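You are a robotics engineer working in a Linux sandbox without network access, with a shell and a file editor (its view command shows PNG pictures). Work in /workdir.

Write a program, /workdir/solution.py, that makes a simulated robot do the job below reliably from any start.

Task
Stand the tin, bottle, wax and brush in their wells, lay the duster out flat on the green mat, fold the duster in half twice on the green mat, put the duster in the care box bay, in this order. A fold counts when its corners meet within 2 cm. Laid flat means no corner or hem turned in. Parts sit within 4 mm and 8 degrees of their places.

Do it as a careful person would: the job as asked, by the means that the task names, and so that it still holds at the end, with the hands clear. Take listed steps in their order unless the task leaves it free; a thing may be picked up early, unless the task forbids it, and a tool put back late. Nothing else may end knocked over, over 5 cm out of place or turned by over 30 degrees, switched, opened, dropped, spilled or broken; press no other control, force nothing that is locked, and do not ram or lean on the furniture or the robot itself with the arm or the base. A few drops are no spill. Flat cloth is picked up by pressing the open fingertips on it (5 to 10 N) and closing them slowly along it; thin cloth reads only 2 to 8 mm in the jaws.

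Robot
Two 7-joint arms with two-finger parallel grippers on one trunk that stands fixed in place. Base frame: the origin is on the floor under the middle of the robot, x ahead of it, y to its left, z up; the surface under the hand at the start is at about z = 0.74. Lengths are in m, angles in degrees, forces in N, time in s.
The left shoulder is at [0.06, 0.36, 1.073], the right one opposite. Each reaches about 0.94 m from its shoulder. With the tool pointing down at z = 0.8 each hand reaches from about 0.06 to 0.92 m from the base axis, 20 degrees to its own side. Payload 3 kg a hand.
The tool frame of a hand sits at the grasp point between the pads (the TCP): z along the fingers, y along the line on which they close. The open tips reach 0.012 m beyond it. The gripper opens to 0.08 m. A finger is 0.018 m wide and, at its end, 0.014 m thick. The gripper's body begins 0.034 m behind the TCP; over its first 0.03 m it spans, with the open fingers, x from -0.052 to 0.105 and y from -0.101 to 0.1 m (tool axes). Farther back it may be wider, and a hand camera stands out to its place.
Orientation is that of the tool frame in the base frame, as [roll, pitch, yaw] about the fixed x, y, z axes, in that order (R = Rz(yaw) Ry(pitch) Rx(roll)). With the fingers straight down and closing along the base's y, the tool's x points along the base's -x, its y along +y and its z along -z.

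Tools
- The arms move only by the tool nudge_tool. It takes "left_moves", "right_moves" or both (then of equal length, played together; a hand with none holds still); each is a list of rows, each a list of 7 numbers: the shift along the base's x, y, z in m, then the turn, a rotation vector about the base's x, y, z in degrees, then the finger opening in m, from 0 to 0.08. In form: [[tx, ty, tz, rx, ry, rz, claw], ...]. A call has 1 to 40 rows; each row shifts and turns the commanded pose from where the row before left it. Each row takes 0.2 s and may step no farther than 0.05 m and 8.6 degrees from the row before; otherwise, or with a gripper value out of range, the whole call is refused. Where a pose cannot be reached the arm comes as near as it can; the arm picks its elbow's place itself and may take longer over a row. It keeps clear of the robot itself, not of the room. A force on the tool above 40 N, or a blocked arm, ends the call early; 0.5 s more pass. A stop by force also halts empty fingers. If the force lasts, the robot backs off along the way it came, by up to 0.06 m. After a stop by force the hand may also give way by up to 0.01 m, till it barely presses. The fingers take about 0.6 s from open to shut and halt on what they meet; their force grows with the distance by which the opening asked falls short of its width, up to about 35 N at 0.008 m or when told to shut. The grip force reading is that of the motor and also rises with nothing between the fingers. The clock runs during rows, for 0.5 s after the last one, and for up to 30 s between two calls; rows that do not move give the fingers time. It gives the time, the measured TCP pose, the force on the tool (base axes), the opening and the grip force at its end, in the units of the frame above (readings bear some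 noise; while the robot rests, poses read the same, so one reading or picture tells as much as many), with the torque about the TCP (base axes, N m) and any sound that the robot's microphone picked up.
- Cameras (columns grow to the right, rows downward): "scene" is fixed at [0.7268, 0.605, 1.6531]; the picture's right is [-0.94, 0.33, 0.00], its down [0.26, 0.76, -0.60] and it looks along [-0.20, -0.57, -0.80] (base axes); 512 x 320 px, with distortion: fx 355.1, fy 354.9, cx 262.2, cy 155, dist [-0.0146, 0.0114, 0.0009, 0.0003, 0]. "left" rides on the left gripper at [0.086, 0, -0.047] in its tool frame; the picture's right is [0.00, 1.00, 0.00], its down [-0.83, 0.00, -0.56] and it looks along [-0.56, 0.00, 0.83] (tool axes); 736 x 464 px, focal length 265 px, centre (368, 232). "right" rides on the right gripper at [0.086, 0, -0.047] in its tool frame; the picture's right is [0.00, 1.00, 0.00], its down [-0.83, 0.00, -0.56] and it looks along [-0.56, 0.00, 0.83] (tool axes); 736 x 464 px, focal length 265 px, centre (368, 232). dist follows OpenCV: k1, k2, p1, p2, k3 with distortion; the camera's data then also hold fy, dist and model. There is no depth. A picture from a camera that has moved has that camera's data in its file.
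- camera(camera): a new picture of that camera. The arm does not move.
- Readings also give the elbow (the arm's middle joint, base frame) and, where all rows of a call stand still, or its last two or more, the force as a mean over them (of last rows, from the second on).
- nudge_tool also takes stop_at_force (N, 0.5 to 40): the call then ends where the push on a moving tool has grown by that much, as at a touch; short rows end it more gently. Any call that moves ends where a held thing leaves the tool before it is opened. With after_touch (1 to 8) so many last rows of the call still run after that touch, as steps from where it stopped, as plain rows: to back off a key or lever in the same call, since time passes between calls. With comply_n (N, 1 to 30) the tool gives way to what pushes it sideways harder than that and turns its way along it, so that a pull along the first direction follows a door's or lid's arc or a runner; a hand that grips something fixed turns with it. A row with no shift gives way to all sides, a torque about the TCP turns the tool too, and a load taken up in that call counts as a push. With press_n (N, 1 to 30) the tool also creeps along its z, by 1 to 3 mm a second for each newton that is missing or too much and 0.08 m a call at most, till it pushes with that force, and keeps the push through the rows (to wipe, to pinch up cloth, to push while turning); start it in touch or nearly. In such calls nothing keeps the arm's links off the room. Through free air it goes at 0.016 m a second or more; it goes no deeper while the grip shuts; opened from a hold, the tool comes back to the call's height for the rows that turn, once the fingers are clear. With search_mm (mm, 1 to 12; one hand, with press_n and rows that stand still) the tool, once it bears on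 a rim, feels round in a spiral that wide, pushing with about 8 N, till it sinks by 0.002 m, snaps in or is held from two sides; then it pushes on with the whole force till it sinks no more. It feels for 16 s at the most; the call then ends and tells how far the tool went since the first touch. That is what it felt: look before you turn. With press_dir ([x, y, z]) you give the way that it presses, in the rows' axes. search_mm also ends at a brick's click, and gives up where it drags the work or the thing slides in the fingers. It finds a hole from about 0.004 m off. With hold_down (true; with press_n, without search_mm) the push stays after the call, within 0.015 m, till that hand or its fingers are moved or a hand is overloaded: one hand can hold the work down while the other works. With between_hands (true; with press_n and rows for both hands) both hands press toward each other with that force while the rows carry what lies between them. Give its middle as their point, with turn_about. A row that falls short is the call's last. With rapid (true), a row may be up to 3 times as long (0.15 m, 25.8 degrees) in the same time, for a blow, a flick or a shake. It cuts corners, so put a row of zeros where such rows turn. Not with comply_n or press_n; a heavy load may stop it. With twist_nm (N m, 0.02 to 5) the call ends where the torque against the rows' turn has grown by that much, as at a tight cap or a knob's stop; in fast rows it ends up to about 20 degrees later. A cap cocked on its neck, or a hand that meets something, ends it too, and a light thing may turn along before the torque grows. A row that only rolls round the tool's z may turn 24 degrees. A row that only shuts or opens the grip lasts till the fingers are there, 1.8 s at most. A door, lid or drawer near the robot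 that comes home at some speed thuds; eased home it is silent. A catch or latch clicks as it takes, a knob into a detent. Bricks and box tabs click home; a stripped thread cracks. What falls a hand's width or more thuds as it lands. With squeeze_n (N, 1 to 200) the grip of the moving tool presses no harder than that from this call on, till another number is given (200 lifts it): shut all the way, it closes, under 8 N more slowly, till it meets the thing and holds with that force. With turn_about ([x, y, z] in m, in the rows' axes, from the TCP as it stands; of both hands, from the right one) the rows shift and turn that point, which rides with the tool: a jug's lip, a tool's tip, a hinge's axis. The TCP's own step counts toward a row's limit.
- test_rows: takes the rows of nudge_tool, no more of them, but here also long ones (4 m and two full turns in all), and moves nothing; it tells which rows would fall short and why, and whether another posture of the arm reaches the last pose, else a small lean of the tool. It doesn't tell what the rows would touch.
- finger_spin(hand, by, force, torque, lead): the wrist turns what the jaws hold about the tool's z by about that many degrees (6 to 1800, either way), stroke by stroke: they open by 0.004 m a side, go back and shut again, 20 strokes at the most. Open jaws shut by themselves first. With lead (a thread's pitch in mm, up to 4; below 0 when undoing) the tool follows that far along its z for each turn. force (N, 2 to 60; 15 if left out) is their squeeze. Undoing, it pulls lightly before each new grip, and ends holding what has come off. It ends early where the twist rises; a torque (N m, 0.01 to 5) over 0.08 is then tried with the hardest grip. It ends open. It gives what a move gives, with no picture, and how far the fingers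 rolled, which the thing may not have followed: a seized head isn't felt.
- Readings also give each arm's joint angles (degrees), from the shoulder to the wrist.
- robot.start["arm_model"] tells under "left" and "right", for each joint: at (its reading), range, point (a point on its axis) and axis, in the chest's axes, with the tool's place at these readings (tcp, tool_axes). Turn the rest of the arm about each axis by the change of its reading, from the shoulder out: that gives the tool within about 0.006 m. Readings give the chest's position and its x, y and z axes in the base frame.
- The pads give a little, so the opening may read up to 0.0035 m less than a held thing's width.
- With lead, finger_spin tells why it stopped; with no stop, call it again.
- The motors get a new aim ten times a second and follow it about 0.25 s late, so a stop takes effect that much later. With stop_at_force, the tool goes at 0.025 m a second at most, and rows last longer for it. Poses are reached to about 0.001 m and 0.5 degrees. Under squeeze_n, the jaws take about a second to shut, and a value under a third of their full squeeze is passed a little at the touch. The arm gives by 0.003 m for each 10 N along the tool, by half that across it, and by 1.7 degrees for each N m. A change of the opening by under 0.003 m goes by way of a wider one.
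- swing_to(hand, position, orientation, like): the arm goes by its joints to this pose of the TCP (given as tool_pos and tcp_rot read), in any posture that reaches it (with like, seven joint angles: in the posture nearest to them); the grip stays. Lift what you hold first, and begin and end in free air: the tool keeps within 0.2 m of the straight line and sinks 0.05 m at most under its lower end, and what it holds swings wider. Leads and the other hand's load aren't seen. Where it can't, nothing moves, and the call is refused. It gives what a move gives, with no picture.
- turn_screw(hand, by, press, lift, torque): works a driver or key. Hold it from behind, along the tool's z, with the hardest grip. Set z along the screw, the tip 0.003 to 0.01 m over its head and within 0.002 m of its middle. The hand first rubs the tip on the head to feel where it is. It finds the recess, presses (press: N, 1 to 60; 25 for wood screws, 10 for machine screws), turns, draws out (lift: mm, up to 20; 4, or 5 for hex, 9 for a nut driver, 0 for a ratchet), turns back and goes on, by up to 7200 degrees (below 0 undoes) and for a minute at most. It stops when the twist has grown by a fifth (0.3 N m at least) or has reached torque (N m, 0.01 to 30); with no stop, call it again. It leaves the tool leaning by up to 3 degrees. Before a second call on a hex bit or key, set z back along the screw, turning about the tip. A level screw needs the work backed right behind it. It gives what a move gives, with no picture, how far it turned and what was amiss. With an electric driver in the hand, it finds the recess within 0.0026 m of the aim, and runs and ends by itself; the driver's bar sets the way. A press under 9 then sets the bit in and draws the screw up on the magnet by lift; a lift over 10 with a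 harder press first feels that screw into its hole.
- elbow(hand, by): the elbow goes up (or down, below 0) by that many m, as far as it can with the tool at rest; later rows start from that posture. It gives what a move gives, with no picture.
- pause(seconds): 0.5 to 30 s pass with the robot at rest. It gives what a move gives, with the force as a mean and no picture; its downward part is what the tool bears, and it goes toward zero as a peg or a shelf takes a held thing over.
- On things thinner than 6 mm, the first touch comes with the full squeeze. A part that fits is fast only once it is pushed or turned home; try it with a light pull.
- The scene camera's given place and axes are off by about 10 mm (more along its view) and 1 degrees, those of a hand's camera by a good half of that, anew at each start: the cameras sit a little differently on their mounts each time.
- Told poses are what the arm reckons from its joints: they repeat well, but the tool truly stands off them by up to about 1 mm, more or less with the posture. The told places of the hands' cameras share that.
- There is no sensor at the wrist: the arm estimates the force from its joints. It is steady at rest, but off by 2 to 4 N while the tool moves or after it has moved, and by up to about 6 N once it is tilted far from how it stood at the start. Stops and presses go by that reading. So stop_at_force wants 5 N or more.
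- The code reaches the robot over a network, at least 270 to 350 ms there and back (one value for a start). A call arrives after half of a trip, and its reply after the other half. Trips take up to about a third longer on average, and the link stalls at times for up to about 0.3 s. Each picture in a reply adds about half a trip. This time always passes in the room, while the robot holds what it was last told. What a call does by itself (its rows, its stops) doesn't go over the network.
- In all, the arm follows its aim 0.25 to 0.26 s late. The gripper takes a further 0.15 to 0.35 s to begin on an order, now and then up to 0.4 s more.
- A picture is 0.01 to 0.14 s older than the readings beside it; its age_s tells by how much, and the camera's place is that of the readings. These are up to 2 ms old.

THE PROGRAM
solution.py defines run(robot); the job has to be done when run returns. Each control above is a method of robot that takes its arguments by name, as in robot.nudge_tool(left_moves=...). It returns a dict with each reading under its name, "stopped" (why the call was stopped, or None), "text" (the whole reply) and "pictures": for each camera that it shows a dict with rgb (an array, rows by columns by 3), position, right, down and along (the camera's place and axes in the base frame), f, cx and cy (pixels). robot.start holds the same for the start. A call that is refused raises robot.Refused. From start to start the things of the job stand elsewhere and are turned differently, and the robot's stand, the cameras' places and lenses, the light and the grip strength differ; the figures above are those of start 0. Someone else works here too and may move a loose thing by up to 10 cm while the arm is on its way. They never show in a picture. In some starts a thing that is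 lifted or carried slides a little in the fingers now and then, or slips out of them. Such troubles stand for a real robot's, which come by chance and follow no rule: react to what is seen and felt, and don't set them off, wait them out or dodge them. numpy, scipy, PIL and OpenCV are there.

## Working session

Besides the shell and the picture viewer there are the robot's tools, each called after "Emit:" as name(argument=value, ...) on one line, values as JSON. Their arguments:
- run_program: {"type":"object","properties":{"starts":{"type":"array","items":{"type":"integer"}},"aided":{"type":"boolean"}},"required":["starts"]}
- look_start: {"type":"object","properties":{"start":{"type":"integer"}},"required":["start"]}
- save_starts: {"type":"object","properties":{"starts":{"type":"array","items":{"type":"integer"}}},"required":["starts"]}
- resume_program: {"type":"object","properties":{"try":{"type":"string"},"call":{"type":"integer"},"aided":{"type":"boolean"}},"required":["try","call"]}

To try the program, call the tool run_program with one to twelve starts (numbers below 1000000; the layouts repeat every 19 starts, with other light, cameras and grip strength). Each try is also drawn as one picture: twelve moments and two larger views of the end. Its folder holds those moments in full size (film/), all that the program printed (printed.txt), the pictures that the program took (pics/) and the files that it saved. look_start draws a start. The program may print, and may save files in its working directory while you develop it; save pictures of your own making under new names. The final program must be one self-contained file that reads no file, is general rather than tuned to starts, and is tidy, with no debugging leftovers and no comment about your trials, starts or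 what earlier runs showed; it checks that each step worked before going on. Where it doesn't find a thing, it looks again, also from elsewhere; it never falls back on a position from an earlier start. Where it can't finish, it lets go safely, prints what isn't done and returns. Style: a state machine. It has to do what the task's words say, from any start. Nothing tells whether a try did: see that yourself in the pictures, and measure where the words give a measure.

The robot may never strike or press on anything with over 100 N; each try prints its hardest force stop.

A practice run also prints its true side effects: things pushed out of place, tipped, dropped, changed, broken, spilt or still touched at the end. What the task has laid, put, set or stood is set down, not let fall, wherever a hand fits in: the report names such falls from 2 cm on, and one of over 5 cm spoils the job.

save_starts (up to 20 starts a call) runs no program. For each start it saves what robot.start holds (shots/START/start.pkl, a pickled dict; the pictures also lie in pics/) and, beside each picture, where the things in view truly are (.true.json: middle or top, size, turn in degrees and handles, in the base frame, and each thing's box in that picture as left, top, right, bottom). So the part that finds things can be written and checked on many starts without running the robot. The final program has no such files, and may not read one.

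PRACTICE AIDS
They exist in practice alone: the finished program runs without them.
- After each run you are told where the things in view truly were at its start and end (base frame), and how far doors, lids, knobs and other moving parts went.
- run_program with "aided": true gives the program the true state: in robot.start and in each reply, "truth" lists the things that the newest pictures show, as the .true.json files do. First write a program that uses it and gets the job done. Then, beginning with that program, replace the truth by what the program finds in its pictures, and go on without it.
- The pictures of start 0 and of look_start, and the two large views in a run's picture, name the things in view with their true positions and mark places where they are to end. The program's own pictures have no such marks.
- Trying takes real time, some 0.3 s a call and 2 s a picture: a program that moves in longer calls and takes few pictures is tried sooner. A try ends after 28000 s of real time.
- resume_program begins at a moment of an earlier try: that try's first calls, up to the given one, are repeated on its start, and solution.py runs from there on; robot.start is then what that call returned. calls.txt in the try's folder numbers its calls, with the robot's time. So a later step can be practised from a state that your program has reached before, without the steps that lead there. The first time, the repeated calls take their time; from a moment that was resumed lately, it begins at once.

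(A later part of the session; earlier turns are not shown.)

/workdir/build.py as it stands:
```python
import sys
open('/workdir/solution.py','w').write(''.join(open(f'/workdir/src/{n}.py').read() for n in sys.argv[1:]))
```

```bash
cd /workdir; ls; ls src; wc -l src/*.py; cat variants.txt; cat mk.sh; ls runs | tail -20
```

```text
__pycache__
build.py
cal8.pkl
cam.py
col8.pkl
dv.py
kin.py
lg.py
lib.py
mk.sh
mm.py
mont.py
pics
poses8.pkl
queue.txt
runs
shots
show.sh
solution.py
src
start0
t_box.py
t_box2.py
t_cal.py
t_col.py
t_dbg.py
t_det.py
t_lab.py
t_one.py
t_out.py
t_parts.py
t_plan.py
t_v.py
t_well.py
tops.py
v
variants.txt
a_head.py
b_arms.py
c_view.py
d_bench.py
d_parts.py
devbase.py
e_plan.py
exp1.py
exp2.py
exp3.py
exp4.py
exp5.py
exp6.py
f_outline.py
g_seat.py
h_cloth.py
i_job.py
old_h_cloth1.py
    92 src/a_head.py
   158 src/b_arms.py
   234 src/c_view.py
   105 src/d_bench.py
   199 src/d_parts.py
    48 src/devbase.py
   192 src/e_plan.py
    99 src/exp1.py
    20 src/exp2.py
    19 src/exp3.py
    20 src/exp4.py
    26 src/exp5.py
     8 src/exp6.py
   121 src/f_outline.py
   238 src/g_seat.py
   372 src/h_cloth.py
   142 src/i_job.py
   306 src/old_h_cloth1.py
  2399 total
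{'all':dict(skip=1,layings=7,setbacks=5),
 3:dict(ss=0.5), 7:dict(ss=0.7), 8:dict(s=0.6), 9:dict(), 11:dict(s=0.6,ss=0.7), 15:dict(sweep=1.3), 17:dict(skim=0.002)}
#!/bin/bash
cd /workdir; python3 build.py a_head b_arms c_view d_bench d_parts e_plan f_outline devbase g_seat h_cloth ${@:-i_job}; python3 -m pyflakes solution.py 2>/dev/null | grep -v -E 'redefinition|imported' | head; python3 -c "import solution"
008_start32
008_start33
009_start0
009_start10
010_start0
010_start10
010_start14
010_start2
011_start3
011_start7
011_start8
011_start9
012_start9
013_start9
014_start9
015_start9
016_start9
017_start9
018_start9
019_start9
```

```bash
cd /workdir; cat src/a_head.py src/b_arms.py src/c_view.py
```

```text
import copy
import itertools
from collections import namedtuple

import cv2
import numpy as np
from scipy import ndimage
from scipy.spatial import ConvexHull, cKDTree
from scipy.spatial.transform import Rotation

HANDS = ("left", "right")
SIDE = {"left": 1, "right": -1}
OTHER = {"left": "right", "right": "left"}
TABLE_Z = 0.74
UP = np.array([0.0, 0.0, 1.0])


class Setback(Exception):
    """A step did not work; the state machine looks again and goes on from what it sees."""


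# ------------------------------------------------------------------ geometry

Pose = namedtuple("Pose", "p R")
DOWN = np.diag([-1.0, 1.0, -1.0])


def turn(vector):
    """Rotation matrix of a rotation vector in degrees."""
    return Rotation.from_rotvec(np.asarray(vector, float), degrees=True).as_matrix()


def turn_of(R):
    return Rotation.from_matrix(R).as_rotvec(degrees=True)


def compass(angle):
    return np.array([np.cos(np.radians(angle)), np.sin(np.radians(angle)), 0.0])


def bearing(v):
    return float(np.degrees(np.arctan2(v[1], v[0])))


def wrap(angle, period=360.0):
    return (angle + period / 2) % period - period / 2


def norm(v):
    return float(np.linalg.norm(v))


def unit(v):
    return np.asarray(v, float) / max(norm(v), 1e-9)


def at_height(p, z):
    return np.array([p[0], p[1], z])


def placed(pose, points):
    """Points given in the frame of a pose, in the base frame."""
    return pose.p + np.asarray(points) @ pose.R.T


def chain(a, b):
    """Pose b, given in the frame of pose a, in the base frame."""
    return Pose(placed(a, b.p), a.R @ b.R)


def inverse(pose):
    return Pose(-pose.p @ pose.R, pose.R.T)


def level_pose(x, y, yaw, z=TABLE_Z):
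    return Pose(np.array([x, y, z]), turn(yaw * UP))


def tool(yaw, lean=0.0, heading=None):
    """Tool turned by yaw from straight down, its fingers then swung by lean towards heading.

    At yaw 0 the jaws close along y and the camera is on the robot's side.  With the heading
    left out, a positive lean lowers the camera and a negative one raises it.
    """
    heading = yaw if heading is None else heading
    return turn(lean * compass(heading - 90)) @ turn(yaw * UP) @ DOWN


def tilt_and_yaw(R):
    axis = np.cross(-UP, R[:, 2])
    tilt = unit(axis) * np.degrees(np.arctan2(norm(axis), -R[2, 2]))
    return tilt, bearing(-(turn(-tilt) @ R)[:, 0])


# ------------------------------------------------------------------ arms

UPPER_ARM, FOREARM, WRIST_OFFSET, WRIST_TO_TCP = 0.3266, 0.3928, 0.088, 0.207


def shoulder(hand):
    return np.array([0.06, 0.36 * SIDE[hand], 1.073])


def wrist_of(hand, pose):
    """The wrist centre: on a ring round the tool's axis, on the side of the shoulder."""
    z = pose.R[:, 2]
    ring = pose.p - WRIST_TO_TCP * z
    home = shoulder(hand) - ring
    return ring + WRIST_OFFSET * unit(home - (home @ z) * z)


def spare_reach(hand, pose):
    return UPPER_ARM + FOREARM - norm(wrist_of(hand, pose) - shoulder(hand))


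def unwound_yaw(hand, pose):
    """Tilt and yaw of a pose, the yaw on the branch that the last joint can reach."""
    tilt, yaw = tilt_and_yaw(pose.R)
    middle = bearing(pose.p - shoulder(hand)) - 45 * SIDE[hand]
    return tilt, middle + wrap(yaw - middle)


def blend(hand, a, b, shares):
    (tilt_a, yaw_a), (tilt_b, yaw_b) = unwound_yaw(hand, a), unwound_yaw(hand, b)
    return [Pose(a.p + s * (b.p - a.p),
                 turn(tilt_a + s * (tilt_b - tilt_a)) @ tool(yaw_a + s * (yaw_b - yaw_a)))
            for s in shares]


def swept_angle(hand, a, b):
    poses = blend(hand, a, b, np.linspace(0, 1, 9))
    return 8 * max(norm(turn_of(v.R @ u.R.T)) for u, v in zip(poses, poses[1:]))


def elbow_of(hand, wrist):
    """The elbow when it stands straight above the line from the shoulder to the wrist."""
    line = wrist - shoulder(hand)
    along = np.clip((norm(line) ** 2 + UPPER_ARM ** 2 - FOREARM ** 2) / (2 * norm(line)),
                    -UPPER_ARM, UPPER_ARM)
    lift = unit(np.cross(np.cross(line, UP), line)) * np.sqrt(UPPER_ARM ** 2 - along ** 2)
    return shoulder(hand) + along * unit(line) + lift


def within_reach(hand, pose, spare=0.002):
    roll = unwound_yaw(hand, pose)[1] - bearing(pose.p - shoulder(hand)) + 45 * SIDE[hand]
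    return spare < spare_reach(hand, pose) < 0.5 and abs(roll) < 155


def raised(pose, by):
    return Pose(pose.p + by * UP, pose.R)


def still(hand, rows=2):
    """A way point that lets the arm settle."""
    return {hand: None, "rows": rows}


PARK = {h: Pose(np.array([0.4, 0.58 * SIDE[h], 1.02]), tool(-45 * SIDE[h])) for h in HANDS}
PARK_JOINTS = [-33, -21, 0, 149, 0, 53, -78]
CLEAR_Z = 0.9


class Arms:
    """Turns way points into rows, and keeps the newest readings and the commanded poses."""

    def __init__(self, robot):
        self.robot = robot
        self.reading = robot.start
        self.aim = {h: self.pose(h) for h in HANDS}
        self.jaw = {h: float(np.clip(self.width(h), 0, 0.08)) for h in HANDS}

    def pose(self, hand):
        R = Rotation.from_euler("xyz", self.reading[hand + "_tcp_rot"], degrees=True).as_matrix()
        return Pose(np.array(self.reading[hand + "_tool_pos"], float), R)

    def width(self, hand):
        return self.reading[hand + "_width"]

    def _rows(self, way, step, degrees):
        hands = [h for h in HANDS if any(h in point or h + "_jaw" in point for point in way)]
        aim, jaw, rows = dict(self.aim), dict(self.jaw), {h + "_moves": [] for h in hands}
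        for point in way:
            goal = {h: aim[h] if point.get(h) is None else point[h] for h in hands}
            goal = {h: g if isinstance(g, Pose) else Pose(np.array(g, float), aim[h].R)
                    for h, g in goal.items()}
            count = max(max(norm(goal[h].p - aim[h].p) / point.get("step", step),
                            swept_angle(h, aim[h], goal[h]) / degrees) for h in hands)
            count = max(int(np.ceil(count - 1e-6)), point.get("rows", 1))
            for h in hands:
                jaw[h] = float(np.clip(point.get(h + "_jaw", jaw[h]), 0, 0.08))
                poses = blend(h, aim[h], goal[h], np.linspace(0, 1, count + 1))
                rows[h + "_moves"] += [
                    [*map(float, v.p - u.p), *map(float, turn_of(v.R @ u.R.T)), jaw[h]]
                    for u, v in zip(poses, poses[1:])]
                aim[h] = goal[h]
        return rows, {h: aim[h] for h in hands}, jaw

    def feel(self, *way, step=0.049, **options):
        """Go through the way points; gives why the move was stopped, or None.

        A way point maps "left" and "right" to a pose or a position, "left_jaw" and
        "right_jaw" to an opening, and may set its own "step" and least number of "rows".
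        """
        rows, aim, self.jaw = self._rows(way, step, 8.3)
        for first in range(0, max(map(len, rows.values())), 40):
            part = {name: moves[first:first + 40] for name, moves in rows.items()}
            self.reading = self.robot.nudge_tool(**part, **options)
            if self.reading["stopped"]:
                break
        for h in HANDS if self.reading["stopped"] else aim:
            now = self.pose(h)
            as_asked = not self.reading["stopped"] and "press_n" not in options and (
                norm(now.p - aim[h].p) < 0.003 and norm(turn_of(now.R @ aim[h].R.T)) < 1.5)
            self.aim[h] = aim[h] if as_asked else now
        return self.reading["stopped"]

    def move(self, *way, **options):
        """Like feel, for a move that has to arrive."""
        goals = self._rows(way, 1, 180)[1]
        stopped = self.feel(*way, **options)
        if stopped:
            raise Setback(stopped)
        for hand, goal in goals.items():
            if norm(self.pose(hand).p - goal.p) > 0.012:
                raise Setback(f"the {hand} arm fell short")

    def can_follow(self, *way):
        rows = self._rows([{h: point[h] for h in HANDS if h in point} for point in way], 0.3, 45)[0]
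        return "short" not in self.robot.test_rows(**rows)["text"]

    def overhead(self, **goals):
        """Way points that take hands to their goals over the top of everything on the table."""
        def lifted(poses):
            return {h: raised(poses[h], max(0.0, CLEAR_Z - poses[h].p[2])) for h in goals}

        return [lifted(self.aim), lifted(goals), goals]

    def park(self, *hands):
        """Move hands out of the way, and untwist their arms there."""
        away = {h: PARK[h] for h in hands if norm(self.aim[h].p - PARK[h].p) > 0.02}
        if away:
            self.feel(*self.overhead(**away))
        for hand in hands:
            joints = np.array(self.reading[hand + "_joint angles"])
            if abs(joints - PARK_JOINTS).max() > 30:
                angles = Rotation.from_matrix(PARK[hand].R).as_euler("xyz", degrees=True)
                self.reading = self.robot.swing_to(
                    hand=hand, position=PARK[hand].p.tolist(), orientation=angles.tolist(),
                    like=PARK_JOINTS)
                self.aim[hand] = self.pose(hand)


# ------------------------------------------------------------------ pictures

CAMERA_AT = np.array([0.086, 0.0, -0.047])
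CAMERA_AXES = np.array([[0.0, 1.0, 0.0], [-0.829, 0.0, -0.559], [-0.559, 0.0, 0.829]])
CAMERA_TILT = 34.0


# Mean and scatter of log(red / green), log(green / blue) and log(green), the table being zero.
COLOURS = {
    "pale": ((0.0, 0.03, 0.1), (0.06, 0.06, 0.4)),
    "black": ((0.0, 0.0, -1.25), (0.09, 0.09, 0.38)),
    "mat": ((-0.61, 0.19, -0.1), (0.07, 0.04, 0.5)),
    "tin": ((-0.38, 0.08, -0.45), (0.11, 0.045, 0.55)),
    "glare": ((-0.19, 0.01, 0.2), (0.045, 0.04, 0.35)),
    "sheen": ((-0.01, -0.04, -0.65), (0.04, 0.04, 0.18)),
    "amber": ((0.41, 0.72, -0.8), (0.06, 0.22, 0.35)),
    "wax": ((0.16, 0.72, -0.1), (0.045, 0.15, 0.5)),
    "beech": ((0.17, 0.25, -0.05), (0.035, 0.055, 0.4)),
    "walnut": ((0.28, 0.22, -0.5), (0.05, 0.1, 0.35)),
    "tan": ((0.23, 0.41, 0.05), (0.03, 0.04, 0.3)),
}


def eye_pose(target, yaw, tilt, distance):
    """Tool pose whose camera looks at the target, tilted off the vertical towards yaw."""
    R = tool(yaw, tilt - CAMERA_TILT)
    return Pose(np.array(target) - distance * R @ CAMERA_AXES[2] - R @ CAMERA_AT, R)


def box_corners(low, high):
    return np.array(list(itertools.product(*zip(low, high))))


def sample(image, uv):
    """Values of an image at pixel positions of any shape."""
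    flat = uv.reshape(-1, uv.shape[-2], 2).astype(np.float32)
    values = cv2.remap(image, flat[..., 0], flat[..., 1], cv2.INTER_LINEAR,
                       borderMode=cv2.BORDER_REPLICATE)
    return values.reshape(uv.shape[:-1] + image.shape[2:])


class View:
    """A picture with its camera; `free` marks the pixels that nothing of the hand hides."""

    def __init__(self, picture, jaw=None, error=np.zeros(6), cast=None):
        self.image = cv2.GaussianBlur(picture["rgb"].astype(np.float32), (0, 0), 0.7)
        self.told = Pose(np.array(picture["position"], float), Rotation.from_matrix(
            np.array([picture[k] for k in ("right", "down", "along")], float).T).as_matrix())
        self.eye = self.corrected(error).eye
        self.focal = np.array([picture["f"], picture.get("fy", picture["f"])])
        self.centre = np.array([picture["cx"], picture["cy"]]) - 0.5
        self.free = np.zeros(self.image.shape[:2], np.float32)
        self.free[2:-2, 2:-2] = 1
        if jaw is not None:
            self._hide_fingers(jaw)
        self._balance(cast)

    def _balance(self, cast):
        """Take out the camera's colour cast and exposure, by the grey of the table."""
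        red, green, blue = cv2.split(np.log(self.image + 4))
        self.colour = cv2.merge([red - green, green - blue, green])
        uv = np.stack(np.meshgrid(np.arange(0.0, red.shape[1], 4),
                                  np.arange(0.0, red.shape[0], 4)), -1)
        x, y, _ = self.on_level(uv, TABLE_Z).transpose(2, 0, 1)
        on_bench = (abs(x - 0.7) < 0.35) & (abs(y) < 0.6) & (self.free[::4, ::4] > 0)
        seen = np.vstack([self.colour[::4, ::4][on_bench], [[0.04, 0.1, 4.9]] * 50])
        if cast is None:
            cast = seen[-1, :2]
            for window in (0.13, 0.08, 0.04):
                near = np.linalg.norm(seen[:, :2] - cast, axis=1) < window
                cast = np.median(np.vstack([seen[near, :2], cast]), 0)
        plain = np.minimum(*[np.linalg.norm(seen[:, :2] - cast - COLOURS[name][0][:2], axis=1)
                             for name in ("pale", "mat")]) < 0.08
        plain[-50:] = True
        self.cast = cast
        self.colour -= np.float32([*cast, np.median(seen[plain, 2])])
        self._likeness = {}

    def likeness(self, paint):
        """How much each pixel looks like one of the named COLOURS, from 0 to 1."""
        if paint not in self._likeness:
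            distance = np.min([cv2.transform(((self.colour - mean) / scatter) ** 2, np.ones((1, 3)))
                               for mean, scatter in np.float32([COLOURS[n] for n in paint.split()])], 0)
            self._likeness[paint] = 1 / (1 + (distance / 6) ** 2)
        return self._likeness[paint]

    def blueness(self):
        """Above zero on the duster, below on the mat, the table and the box."""
        return -self.colour[..., 1] - 0.1 + np.minimum(0, -self.colour[..., 0] - 0.05)

    def _hide_fingers(self, jaw):
        tip = box_corners((-0.012, -0.002, -0.012), (0.011, 0.016, 0.013))
        root = box_corners((-0.013, 0.0, -0.042), (0.013, 0.028, -0.012))
        for side, block in itertools.product((1, -1), (tip, root)):
            local = ((block + [0, jaw / 2, 0]) * [1, side, 1] - CAMERA_AT) @ CAMERA_AXES.T
            self.hide(placed(self.told, local))

    def hide(self, points):
        uv = np.clip(self.project(points), -2000, 2000).astype(np.int32)
        cv2.fillConvexPoly(self.free, cv2.convexHull(uv), 0)

    def corrected(self, error):
        """The same picture from a camera that is off by a shift and a turn in its own axes."""
        view = copy.copy(self)
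        view.eye = Pose(placed(self.told, error[:3]), self.told.R @ turn(error[3:]))
        return view

    def project(self, points):
        local = (points - self.eye.p) @ self.eye.R
        return self.centre + self.focal * local[..., :2] / np.maximum(local[..., 2:], 1e-3)

    def on_level(self, uv, z):
        """The points at height z that these pixels show."""
        rays = np.concatenate([(uv - self.centre) / self.focal, np.ones_like(uv[..., :1])], -1)
        rays = rays @ self.eye.R.T
        return self.eye.p + rays * (z - self.eye.p[2]) / np.minimum(rays[..., 2:], -1e-3)


class Chart:
    """A square grid over a level plane; rows run along x and columns along y."""

    def __init__(self, middle, half, cell):
        self.cell = cell
        self.low = np.array(middle, float) - [half, half, 0]
        self.size = int(round(2 * half / cell)) + 1
        self.points = self.place(np.stack(np.meshgrid(*[np.arange(self.size)] * 2), -1))

    def place(self, uv):
        uv = np.asarray(uv, float)
        return self.low + self.cell * np.stack([uv[..., 1], uv[..., 0], 0 * uv[..., 0]], -1)

    def draw(self, view, image):
        """The image of a view laid on this grid, and where that view sees the grid."""
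        uv = np.clip(view.project(self.points), -10, 2000)
        return sample(image, uv), sample(view.free, uv) > 0.99

    def merge(self, views, image_of):
        """The mean over the views that see each cell."""
        drawn = [self.draw(view, image_of(view)) for view in views]
        count = sum(seen for _, seen in drawn)
        return (sum(image * seen for image, seen in drawn) / np.maximum(count, 1)).astype(np.float32)


# ------------------------------------------------------------------ fitting outlines

# The cue is "ridge" for a thin bright line, else the paint that ends at the edge, if any.
Edges = namedtuple("Edges", "view points tangents cue")


def lines(*ends, gap=0.004):
    """Points and tangents along straight lines, given by their two ends."""
    points, tangents = [], []
    for a, b in np.array(ends, float):
        count = max(2, int(round(norm(b - a) / gap)))
        points += [a + s * (b - a) for s in (np.arange(count) + 0.7) / (count + 0.4)]
        tangents += [unit(b - a)] * count
    return np.array(points), np.array(tangents)


def rectangle(x, y, half_x, half_y, z, gap=0.004):
    ring = [(x + a * half_x, y + b * half_y, z) for a, b in ((1, 1), (-1, 1), (-1, -1), (1, -1))]
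    return lines(*zip(ring, ring[1:] + ring[:1]), gap=gap)


def circle(x, y, radius, z, count=36):
    spokes = np.array([compass(a) for a in np.arange(count) * 360 / count])
    return np.array([x, y, z]) + radius * spokes, np.cross(UP, spokes)


def joined(*curves):
    return tuple(np.concatenate(column) for column in zip(*curves))


def seek_edges(edges, reach):
    """For each outline point: the picture's normal, the way to the edge on it, and a weight."""
    view = edges.view
    uv = view.project(edges.points)
    along = view.project(edges.points + 0.001 * edges.tangents) - uv
    along /= np.maximum(np.linalg.norm(along, axis=1, keepdims=True), 1e-9)
    normal = np.stack([-along[:, 1], along[:, 0]], 1)
    ticks = np.arange(-reach - 2, reach + 2.1, 0.5)
    track = uv[:, None] + ticks[:, None] * normal[:, None]
    track = np.clip(track, -10, 2000)
    profile = sum(sample(view.image, track + s * along[:, None]) for s in (-1.5, 0, 1.5)) / 3
    if edges.cue == "ridge":
        grey = profile.mean(2)
        response = 2 * (grey[:, 4:-4] - np.maximum(grey[:, :-8], grey[:, 8:]))
    else:
        response = np.linalg.norm(profile[:, 6:-2] - profile[:, 2:-6], axis=2)
    response = response / (profile.mean((1, 2))[:, None] + 20)
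    ticks = ticks[4:-4]
    peaks = np.zeros_like(response)
    top = (response[:, 1:-1] >= response[:, :-2]) & (response[:, 1:-1] >= response[:, 2:])
    peaks[:, 1:-1] = top * np.sqrt(np.maximum(response[:, 1:-1], 0))
    favour = np.exp(-0.7 * (ticks / reach) ** 2)
    if edges.cue not in (None, "ridge"):
        alike = sample(view.likeness(edges.cue), track)
        favour = favour * (0.4 + abs(alike[:, 8:] - alike[:, :-8]))
    best = np.clip(np.argmax(peaks * favour, 1), 1, len(ticks) - 2)
    rows = np.arange(len(uv))
    a, b, c = (response[rows, best + k] for k in (-1, 0, 1))
    way = ticks[best] + 0.25 * (c - a) / np.maximum(2 * b - a - c, 1e-6)
    seen = sample(view.free, track).min(1) > 0.99
    weight = np.clip((peaks[rows, best] ** 2 - 0.04) / 0.12, 0, 1) * seen
    return normal, np.clip(way, -reach, reach), weight, seen


def fit_outline(outline, x, spread, reaches):
    """Least squares fit of outline(x, near), a list of Edges, to the edges in the pictures.

    The outline is the one that shows at the values `near`.  `spread` is the expected error of
    each first guess.  Gives the fitted values and the share of the outline that is on an edge.
    """
    first, x, spread = np.array(x, float), np.array(x, float), np.array(spread, float)

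    def pixels(values):
        return np.concatenate([e.view.project(e.points) for e in outline(values, x)])

    for reach in reaches:
        normal, way, weight, seen = joined(*[seek_edges(e, reach) for e in outline(x, x)])
        uv = pixels(x)
        slope = np.stack([((pixels(x + 0.01 * d) - uv) * normal).sum(1) * 100
                          for d in np.diag(spread)], 1)
        slope[~seen] = 0
        step = np.zeros(len(x))
        for scale in np.geomspace(reach / 2, max(0.5, reach / 6), 8):
            w = weight / (1 + ((way - slope @ step) / scale) ** 2) ** 2 / 4
            step = np.linalg.solve((slope.T * w) @ slope + np.eye(len(x)),
                                   (slope.T * w) @ way - (x - first) / spread)
        x = x + step * spread
    hits = (abs(way - slope @ step) < 1.2) & (weight > 0.2)
    return x, hits.sum() / max(seen.sum(), 20)
```

```bash
cd /workdir; cat src/h_cloth.py
```

```text
# ------------------------------------------------------------------ holding the duster

# How to pinch: the opening, the TCP's way in from the edge, the lean that keeps the outer finger
# down, the layers under the fingers, and the least width which tells that they are all held.
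Bite = namedtuple("Bite", "jaw inset lean layers least")
Hold = namedtuple("Hold", "pose bite")
TIP_BITE = Bite(0.045, 0.022, 0, 2, 0.0008)
HEM_BITE = Bite(0.04, 0.012, 0, 1, 0.0008)
DOUBLE_BITE = Bite(0.06, 0.026, 2, 2, 0.003)
SPINE_BITE = Bite(0.06, 0.026, 2, 4, 0.0015)
IN_FROM_CORNER = 0.016
TOUCH_Z, LAY_Z = TABLE_Z + 0.0125, TABLE_Z + 0.03
V = {}  # DEV


def edge_hold(p, outward, prefer, bite):
    """The hold whose jaws close across an edge at p, with its yaw nearest to the one given."""
    yaw = prefer + wrap(bearing(outward) + 90 - prefer, 180)
    return Hold(Pose(p - bite.inset * outward, tool(yaw, bite.lean, bearing(-outward))), bite)


def yaw_of(pose):
    return tilt_and_yaw(pose.R)[1]


class Cloth:
    """Sees the duster, pinches it up, carries it and lets it go."""

    def __init__(self, bench):
        self.bench, self.arms = bench, bench.arms
        self.outline = None
        self.holds = {}
        self.missed = []

    def on_mat(self, x, y, z=TABLE_Z):
        """A point given from the middle of the mat, along its edges as seen from the robot."""
        return at_height(placed(self.bench.mat, (x, y, 0)), z)

    def obstacles(self):
        return Planner(self.bench.box, self.bench.parts, None).obstacles(None)

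    def look(self, spot=None):
        """Take the duster's outline from straight above."""
        spot = self.on_mat(-0.08, 0) if spot is None else spot
        for aside in (*ASIDE, (0, 0.35, 0), (0, -0.25, 0)):
            hand = "left" if (spot + aside)[1] > max(0.0, self.bench.mat.p[1] + 0.2) else "right"
            view = self.bench.look(hand, eye_pose(spot + aside, 180, 0, 0.42))
            try:
                self.outline = Outline(view, spot + aside)
            except Setback:
                continue
            log('outline', self.outline.area / SQUARE ** 2, self.outline.whole, [(np.round(c.p[:2], 3).tolist(), round(c.angle), np.round(c.runs, 2).tolist(), round(c.blunt * 1000)) for c in self.outline.corners()]); log_cloth(self.bench.robot)  # DEV
            if self.outline.whole:
                return self.outline
            spot = at_height(self.outline.middle - [0.09, 0, 0], TABLE_Z)
        raise Setback("the duster is not wholly in sight")

    def reaching(self, hand, p, yaw):
        """The pose with the least lean at which the hand gets to a point."""
        heading, obstacles = bearing(p - shoulder(hand)), self.obstacles()
        for lean, swerve in itertools.product(range(0, 61, 3), (0, 15, -15, 30, -30)):
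            pose = Pose(p, tool(yaw, lean, heading + swerve))
            if within_reach(hand, pose, 0.005) and gap_to(obstacles, placed(pose, HAND_BODY)) > 0.008:
                return pose
        raise Setback("the way for the duster is out of reach")

    def touching(self, hold):
        """The pose of a hold when the fingertips are just over the cloth."""
        ground = ground_level(self.bench.box, hold.pose.p) - TABLE_Z
        return Pose(at_height(hold.pose.p, TOUCH_Z + ground + 0.0015 + 0.0008 * hold.bite.layers), hold.pose.R)

    def can_pinch(self, holds):
        poses = {h: raised(self.touching(hold), 0.001) for h, hold in holds.items()}
        return all(within_reach(h, pose, 0.005) and gap_to(
            self.obstacles(), placed(pose, hand_points(holds[h].bite.jaw))) > 0.002
            for h, pose in poses.items()) and (
                len(holds) == 1 or self.arms.can_follow(*self.arms.overhead(**poses)))

    def misses_at(self, p):
        return sum(norm((p - spot)[:2]) < 0.035 for spot in self.missed)

    def pinch(self, holds):
        """Press open fingertips on the cloth and close them slowly, after a last look at it."""
        arms, missed = self.arms, self.missed
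        self.missed = missed + [hold.pose.p for hold in holds.values()]
        arms.park(*[h for h in HANDS if h not in holds])
        above = {h: Pose(at_height(hold.pose.p, 0.83), hold.pose.R) for h, hold in holds.items()}
        arms.move(*arms.overhead(**above), *[still(h) for h in holds])
        low = {}
        for hand, hold in holds.items():
            close = Outline(self.bench.picture(hand), hold.pose.p, 0.1)
            shift = self.outline.correction(close, hold.pose.p)
            log('shift', hand, shift * 1000)  # DEV
            low[hand] = Pose(self.touching(hold).p + shift, hold.pose.R)
        arms.move({**{h: at_height(low[h].p, 0.81) for h in holds},
                   **{h + "_jaw": holds[h].bite.jaw for h in holds}, "rows": 2}, low, step=0.02)
        self.holds = holds
        count = round(max(hold.bite.jaw for hold in holds.values()) / 0.006)
        arms.move({**dict.fromkeys(holds), "rows": 3},
                  *[{h + "_jaw": s * holds[h].bite.jaw for h in holds} for s in np.linspace(1, 0, count + 1)[1:]],
                  {**dict.fromkeys(holds), "rows": 2}, press_n=8)
        log('pinched', [arms.width(h) for h in holds]); log_cloth(self.bench.robot)  # DEV
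        self.missed = missed + [hold.pose.p for h, hold in holds.items() if arms.width(h) < 0.0008]
        if len(self.missed) > len(missed):
            raise Setback("the fingers took up no cloth")
        self.missed = []

    def carry(self, way, step=0.035):
        """Go through way points that map hands to a point and a yaw, leaning as needed."""
        arms = self.arms
        arms.move(*[{h: self.reaching(h, *point[h]) for h in point} for point in way], step=step)
        arms.aim.update({h: arms.pose(h) for h in self.holds})
        if any(arms.width(h) < hold.bite.least for h, hold in self.holds.items()):
            raise Setback("the duster is not fully in the jaws")

    def let_go(self, ahead=None, layers=1):
        """Open the jaws; with a way ahead, stroke the edge that they held out flat."""
        arms, holds = self.arms, self.holds
        arms.move({**{h + "_jaw": V.get('open', 0.025) for h in holds}, "rows": 4})
        self.holds = {}
        if ahead is not None:
            log_cloth(self.bench.robot)  # DEV
            arms.feel(*[{h: self.skimming(h, arms.aim[h].p + s * holds[h].bite.jaw * ahead, layers) for h in holds}
                        for s in (0, V.get('sweep', 1))], step=0.015)
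        arms.move({h: raised(arms.aim[h], 0.08) for h in holds}, step=0.025)
        for h in holds: dev_pic(self.bench.robot, h)  # DEV
        log_cloth(self.bench.robot)  # DEV

    def skimming(self, hand, p, layers):
        """The pose at which the fingertips just clear so many layers of cloth."""
        pose = self.reaching(hand, at_height(p, LAY_Z - 0.008), yaw_of(self.arms.aim[hand]))
        lowest = placed(pose, hand_points(0.025))[:, 2].min()
        return raised(pose, TABLE_Z + V.get('skim', 0.003) + 0.001 * layers - lowest)

    def put_down(self):
        """Lay whatever the hands still hold of the duster down, and open them."""
        arms = self.arms
        if not self.holds:
            return
        way = []
        for hand in self.holds:
            pose = arms.aim[hand]
            if pose.p[2] > 0.8 and arms.width(hand) > 0.0008:
                side = 0.12 * SIDE[hand] * (len(self.holds) - 1)
                way.append((hand, pose, self.on_mat(-0.08, side)))
        if way:
            arms.feel(*[{h: self.reaching(h, at_height(p, z or pose.p[2]), yaw_of(pose)) for h, pose, p in way}
                        for z in (None, LAY_Z + 0.01)], step=0.03)
        self.let_go()


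# ------------------------------------------------------------------ laying the duster out

class Spreading:
    """Gets the duster from a heap to a corner, from there to a hem, and from a hem to flat."""

    def __init__(self, cloth):
        self.cloth, self.arms = cloth, cloth.arms
        self.last_held = None
        self.areas = []

    def step(self):
        outline = self.cloth.outline
        self.areas.append(outline.area)
        patience = 3 if outline.area > 0.8 * SQUARE ** 2 else 2
        stuck = len(self.areas) > patience and max(self.areas[-patience:]) < max(self.areas[:-patience]) + 0.002
        self.arms.park("left")
        for kind in () if stuck else (self.hem_holds, self.kite_holds):
            for _, holds in sorted(kind(outline), key=lambda choice: -choice[0]):
                left, right = (holds[h].pose.p for h in HANDS)
                if (abs(wrap(bearing(left - right) - 90)) < 65 and self.cloth.misses_at(left) < 2
                        and self.cloth.misses_at(right) < 2 and self.cloth.can_pinch(holds)):
                    log('ACT', kind.__name__[:-6])  # DEV
                    return self.lay_by_two(holds, kind == self.hem_holds)
        log('ACT corner')  # DEV
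        self.areas = []
        self.drag_by_corner(outline)

    def drag_by_corner(self, outline):
        """Hang the duster from a corner and draw it out across the mat, from left to right."""
        cloth, spots = self.cloth, [(-0.1, outline.middle, compass(a)) for a in (-90, 0)]
        for corner in outline.corners():
            outward, misses = outline.outward_at(corner.p), cloth.misses_at(corner.p)
            worth = (norm(corner.p - (outline.middle if self.last_held is None else self.last_held))
                     + is_square(corner) * (0.03 + min(*corner.runs, 0.1) / 2) - corner.angle / 3000)
            spots.append((worth - 0.12 * misses, corner.p - (TIP_BITE.inset + 0.012 * misses) * outward, outward))
        choices = []
        for (worth, p, outward), hand in itertools.product(spots, HANDS):
            for yaw in (bearing(outward), bearing(outward) + 180):
                hold, laid = Hold(Pose(p, tool(yaw)), TIP_BITE), yaw - 90 - bearing(outward)
                if cloth.can_pinch({hand: hold}):
                    choices.append((worth - (hand == "left") - 0.001 * (wrap(laid) < 0), hand, hold, laid))
        if not choices:
            raise Setback("the duster is out of reach")
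        _, hand, hold, laid = max(choices, key=lambda choice: choice[0])
        cloth.pinch({hand: hold})
        line = np.clip(0.57 - cloth.bench.mat.p[0], -0.08, 0.0)
        start = cloth.on_mat(line, 0.25, 1.18)
        end = cloth.on_mat(line - 0.03, -0.22 if hand == "right" else 0.0, LAY_Z)
        cloth.carry([{hand: (at_height(hold.pose.p, 0.9), yaw_of(hold.pose))},
                     {hand: (at_height((hold.pose.p + start) / 2, 1.19), laid)},
                     {hand: (start, laid)}], 0.045)
        cloth.carry([{hand: (start + s * (end - start), laid)} for s in np.linspace(0, 1, 6)[1:]])
        cloth.let_go()
        self.last_held = end

    @staticmethod
    def hem_holds(outline):
        """Holds at the two ends of a long stretch of hem that starts at a square corner."""
        corners = list(filter(is_square, outline.corners()))
        for corner in corners:
            for arm, run, side in zip(corner.arms, corner.runs, (1, -1)):
                far = outline.nearest(corner.p + min(run, SQUARE) * arm)
                mates = [c.p for c in corners if norm(c.p - far) < 0.035]
                far = mates[0] if mates else far
                along, length = unit(far - corner.p), norm(far - corner.p)
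                if 0.22 < length < SQUARE + 0.012:
                    ends = sorted([corner.p + IN_FROM_CORNER * along, far - IN_FROM_CORNER * along],
                                  key=lambda p: -p[1])
                    yield length + 0.03 * bool(mates), {
                        h: edge_hold(p, -side * left_of(along), -90 * SIDE[h], HEM_BITE)
                        for h, p in zip(HANDS, ends)}

    @staticmethod
    def kite_holds(outline):
        """Holds at a corner, and on the hem a little way from the corner opposite to it."""
        for corner in filter(is_square, outline.corners()):
            tip = outline.points[np.argmax(np.linalg.norm(outline.points - corner.p, axis=1))]
            outward = outline.outward_at(tip)
            hands = HANDS if tip[1] < corner.p[1] else HANDS[::-1]
            for arm, run, side in zip(corner.arms, corner.runs, (1, -1)):
                if run > 0.07 and norm(tip - corner.p) > 0.38:
                    hem = corner.p + np.clip(run - 0.03, 0.06, 0.15) * arm
                    yield run, {
                        hands[0]: edge_hold(hem, -side * left_of(arm), -90 * SIDE[hands[0]], HEM_BITE),
                        hands[1]: Hold(Pose(tip - 0.02 * outward, tool(bearing(-outward))), TIP_BITE)}

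    def lay_by_two(self, holds, is_hem):
        """Hang the duster between both hands and lay it down, moving away from the robot."""
        cloth, arms = self.cloth, self.arms
        cloth.pinch(holds)
        left, right = (arms.pose(h).p for h in HANDS)
        span, skew = norm(left - right) - 0.003, 0.0
        if not is_hem:
            skew = np.degrees(np.arccos(min(1, (SQUARE - 0.025) / span)))
            skew *= 1 if holds["right"].bite is TIP_BITE else -1
        depth = (SQUARE - 0.03) * np.cos(np.radians(skew))
        ahead = bearing(cloth.bench.mat.R[:, 0]) + skew

        def pair(middle, z, heading):
            return {h: (at_height(middle + SIDE[h] * span / 2 * compass(heading + 90), z),
                        heading - 90 * SIDE[h]) for h in HANDS}

        near = np.clip(0.42 - cloth.bench.mat.p[0], 0.022 - MAT_HALF, 0.06 - MAT_HALF)
        end = cloth.on_mat(near + SQUARE - 0.03 - span / 2 * abs(np.sin(np.radians(skew))), 0.01)
        start, top = end - (depth + 0.06) * compass(ahead), TABLE_Z + depth + 0.035
        middle, heading = (left + right) / 2, bearing(left - right) - 90
        rise = [{h: (p, yaw_of(holds[h].pose)) for h, (p, _) in pair(middle, 0.82, heading).items()}]
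        rise += [pair(middle + s * (start - middle), min(top + 0.02, 0.85 + 0.45 * s), heading + s * (ahead - heading))
                 for s in np.linspace(0, 1, 6)[1:]]
        cloth.carry(rise, 0.04)
        cloth.carry([pair(start + s * (end - start), top + s * (LAY_Z - top), ahead)
                     for s in np.linspace(0, 1, 8)[1:]], 0.03)
        log('laid at', [(h, arms.pose(h).p, norm(tilt_and_yaw(arms.pose(h).R)[0])) for h in HANDS])  # DEV
        cloth.let_go(compass(ahead))
        self.last_held = end


# ------------------------------------------------------------------ folding and stowing the duster

class Folding:
    """Folds the flat duster away from the robot, then from right to left, and stows it."""

    def __init__(self, cloth):
        self.cloth, self.arms = cloth, cloth.arms

    def lies_folded(self, folds):
        """Whether the outline is that of the duster with so many neat folds."""
        outline = self.cloth.outline
        ring = outline.quadrangle()
        sides = np.linalg.norm(ring - np.roll(ring, -1, 0), axis=1)
        wanted = SQUARE / np.array([(1, 1), (1, 2), (2, 2)][folds] * 2)
        log('sides', folds, (sides - wanted) * 1000, outline.area / np.prod(wanted[:2]))  # DEV
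        if folds == 0:
            corners = [c for c in outline.corners() if is_square(c) and c.blunt < 0.005]
            return len(corners) == 4 and abs(sides - wanted).max() < 0.012 and outline.area > 0.955 * SQUARE ** 2
        return abs(sides - wanted).max() < 0.02 and abs(outline.area / np.prod(wanted[:2]) - 1) < 0.12

    def lies_on_mat(self):
        mat = self.cloth.bench.mat
        return abs((self.cloth.outline.points - mat.p) @ mat.R)[:, :2].max() < MAT_HALF

    def first_fold(self):
        """The holds for the first fold, their targets, and the way out from the held edge."""
        near_left, near_right, far_right, far_left = self.cloth.outline.quadrangle()
        near, far = unit(near_left - near_right), unit(far_left - far_right)
        return ({h: edge_hold(p - SIDE[h] * IN_FROM_CORNER * near, left_of(near), -90 * SIDE[h], HEM_BITE)
                 for h, p in zip(HANDS, (near_left, near_right))},
                {h: p - SIDE[h] * IN_FROM_CORNER * far for h, p in zip(HANDS, (far_left, far_right))},
                left_of(near))

    def side_points(self, share):
        """Points on the right and the left edge, this share of the way from the near edge."""
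        near_left, near_right, far_right, far_left = self.cloth.outline.quadrangle()
        return near_right + share * (far_right - near_right), near_left + share * (far_left - near_left)

    def second_fold(self):
        right, left = self.side_points(V.get('s', 0.5))
        outward = unit(right - left)
        return {"right": edge_hold(right, outward, 0, V.get('bite2', DOUBLE_BITE))}, {"right": left}, outward

    def fold(self, holds, targets, outward):
        """Pinch an edge, and take it over in a low arch to its targets on the opposite edge."""
        cloth, arms = self.cloth, self.arms
        cloth.pinch(holds)
        starts = {h: arms.pose(h).p for h in holds}
        bite = holds["right"].bite
        slides = dict.fromkeys(holds, 0.3 * bite.jaw * outward)

        def arch(*shares):
            """The pinch has drawn the duster along, and has gathered as much again in the jaws."""
            gathered = {h: bite.inset + slides[h] @ outward + V.get('extra', 0.007) for h in holds}
            spans = {h: targets[h] + slides[h] + gathered[h] * outward - starts[h] for h in holds}
            return [{h: (at_height(starts[h] + (s + (1 - np.cos(np.pi * s)) / 2) / 2 * spans[h],
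                                   TOUCH_Z + 0.004 + 0.012 * s + 0.085 * np.sin(np.pi * s)),
                         yaw_of(holds[h].pose)) for h in holds} for s in shares]

        try:
            cloth.carry(arch(0.125, 0.25), 0.025)
        except Setback:
            arms.move({h: at_height(starts[h] - 0.01 * outward, LAY_Z) for h in holds}, step=0.025)
            cloth.let_go(outward, bite.layers)
            raise
        cloth.carry(arch(0.375, 0.5, 0.6), 0.025)
        for hand in holds:
            close = Outline(cloth.bench.picture(hand), targets[hand], 0.14)
            shift, misfit = cloth.outline.shift_to(close, targets[hand], slides[hand], 0.09 / len(holds))
            log('slide', hand, shift * 1000, misfit * 1000, arms.width(hand) * 1000); log_cloth(cloth.bench.robot)  # DEV
            if misfit < 0.003:
                slides[hand] = shift
        cloth.carry(arch(0.75, 0.875, 1), 0.025)
        cloth.let_go(-outward, 2 * bite.layers)

    def stow(self):
        """Hang the folded duster from its last fold, and lay it down in the bay the same way up."""
        cloth, box = self.cloth, self.cloth.bench.box
        share = V.get('ss', 0.6)
        spine, hems = self.side_points(share)
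        outward, width = unit(spine - hems), norm(spine - hems)
        hold = edge_hold(spine, outward, 0, V.get('bite4', SPINE_BITE))
        cloth.pinch({"right": hold})
        length = width - hold.bite.inset - 0.01

        def arch(foot, towards, yaw, shares):
            return [{"right": (foot + length * (1 - s) * towards + (0.016 + (length + 0.005) * s ** 0.8) * UP, yaw)}
                    for s in shares]

        up = arch(at_height(hold.pose.p - length * outward, TABLE_Z), outward, yaw_of(hold.pose), np.linspace(0.2, 1, 5))
        down = arch(placed(box, BAY_MIDDLE + [(share - 0.5) * SQUARE / 2, width / 2, 0]), -box.R[:, 1],
                    bearing(box.R[:, 0]), (1, 0.8, 0.6, 0.4, 0.2, 0.04))
        over = [{"right": (p + 0.045 * UP, yaw)} for p, yaw in (up[-1]["right"], down[0]["right"])]
        cloth.carry(up + over[:1], 0.025)
        dev_pic(cloth.bench.robot, 'scene'); log('hanging', self.arms.width('right') * 1000); log_cloth(cloth.bench.robot)  # DEV
        cloth.carry(over[1:] + down, 0.025)
        cloth.let_go()

    def lies_in_bay(self):
        box = self.cloth.bench.box
        x, y, _ = ((self.cloth.outline.points - box.p) @ box.R).T
        return x.min() > BOX_WALL - BOX_HALF[0] and x.max() < INSERT_X and abs(y).max() < BOX_HALF[1] - BOX_WALL
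```

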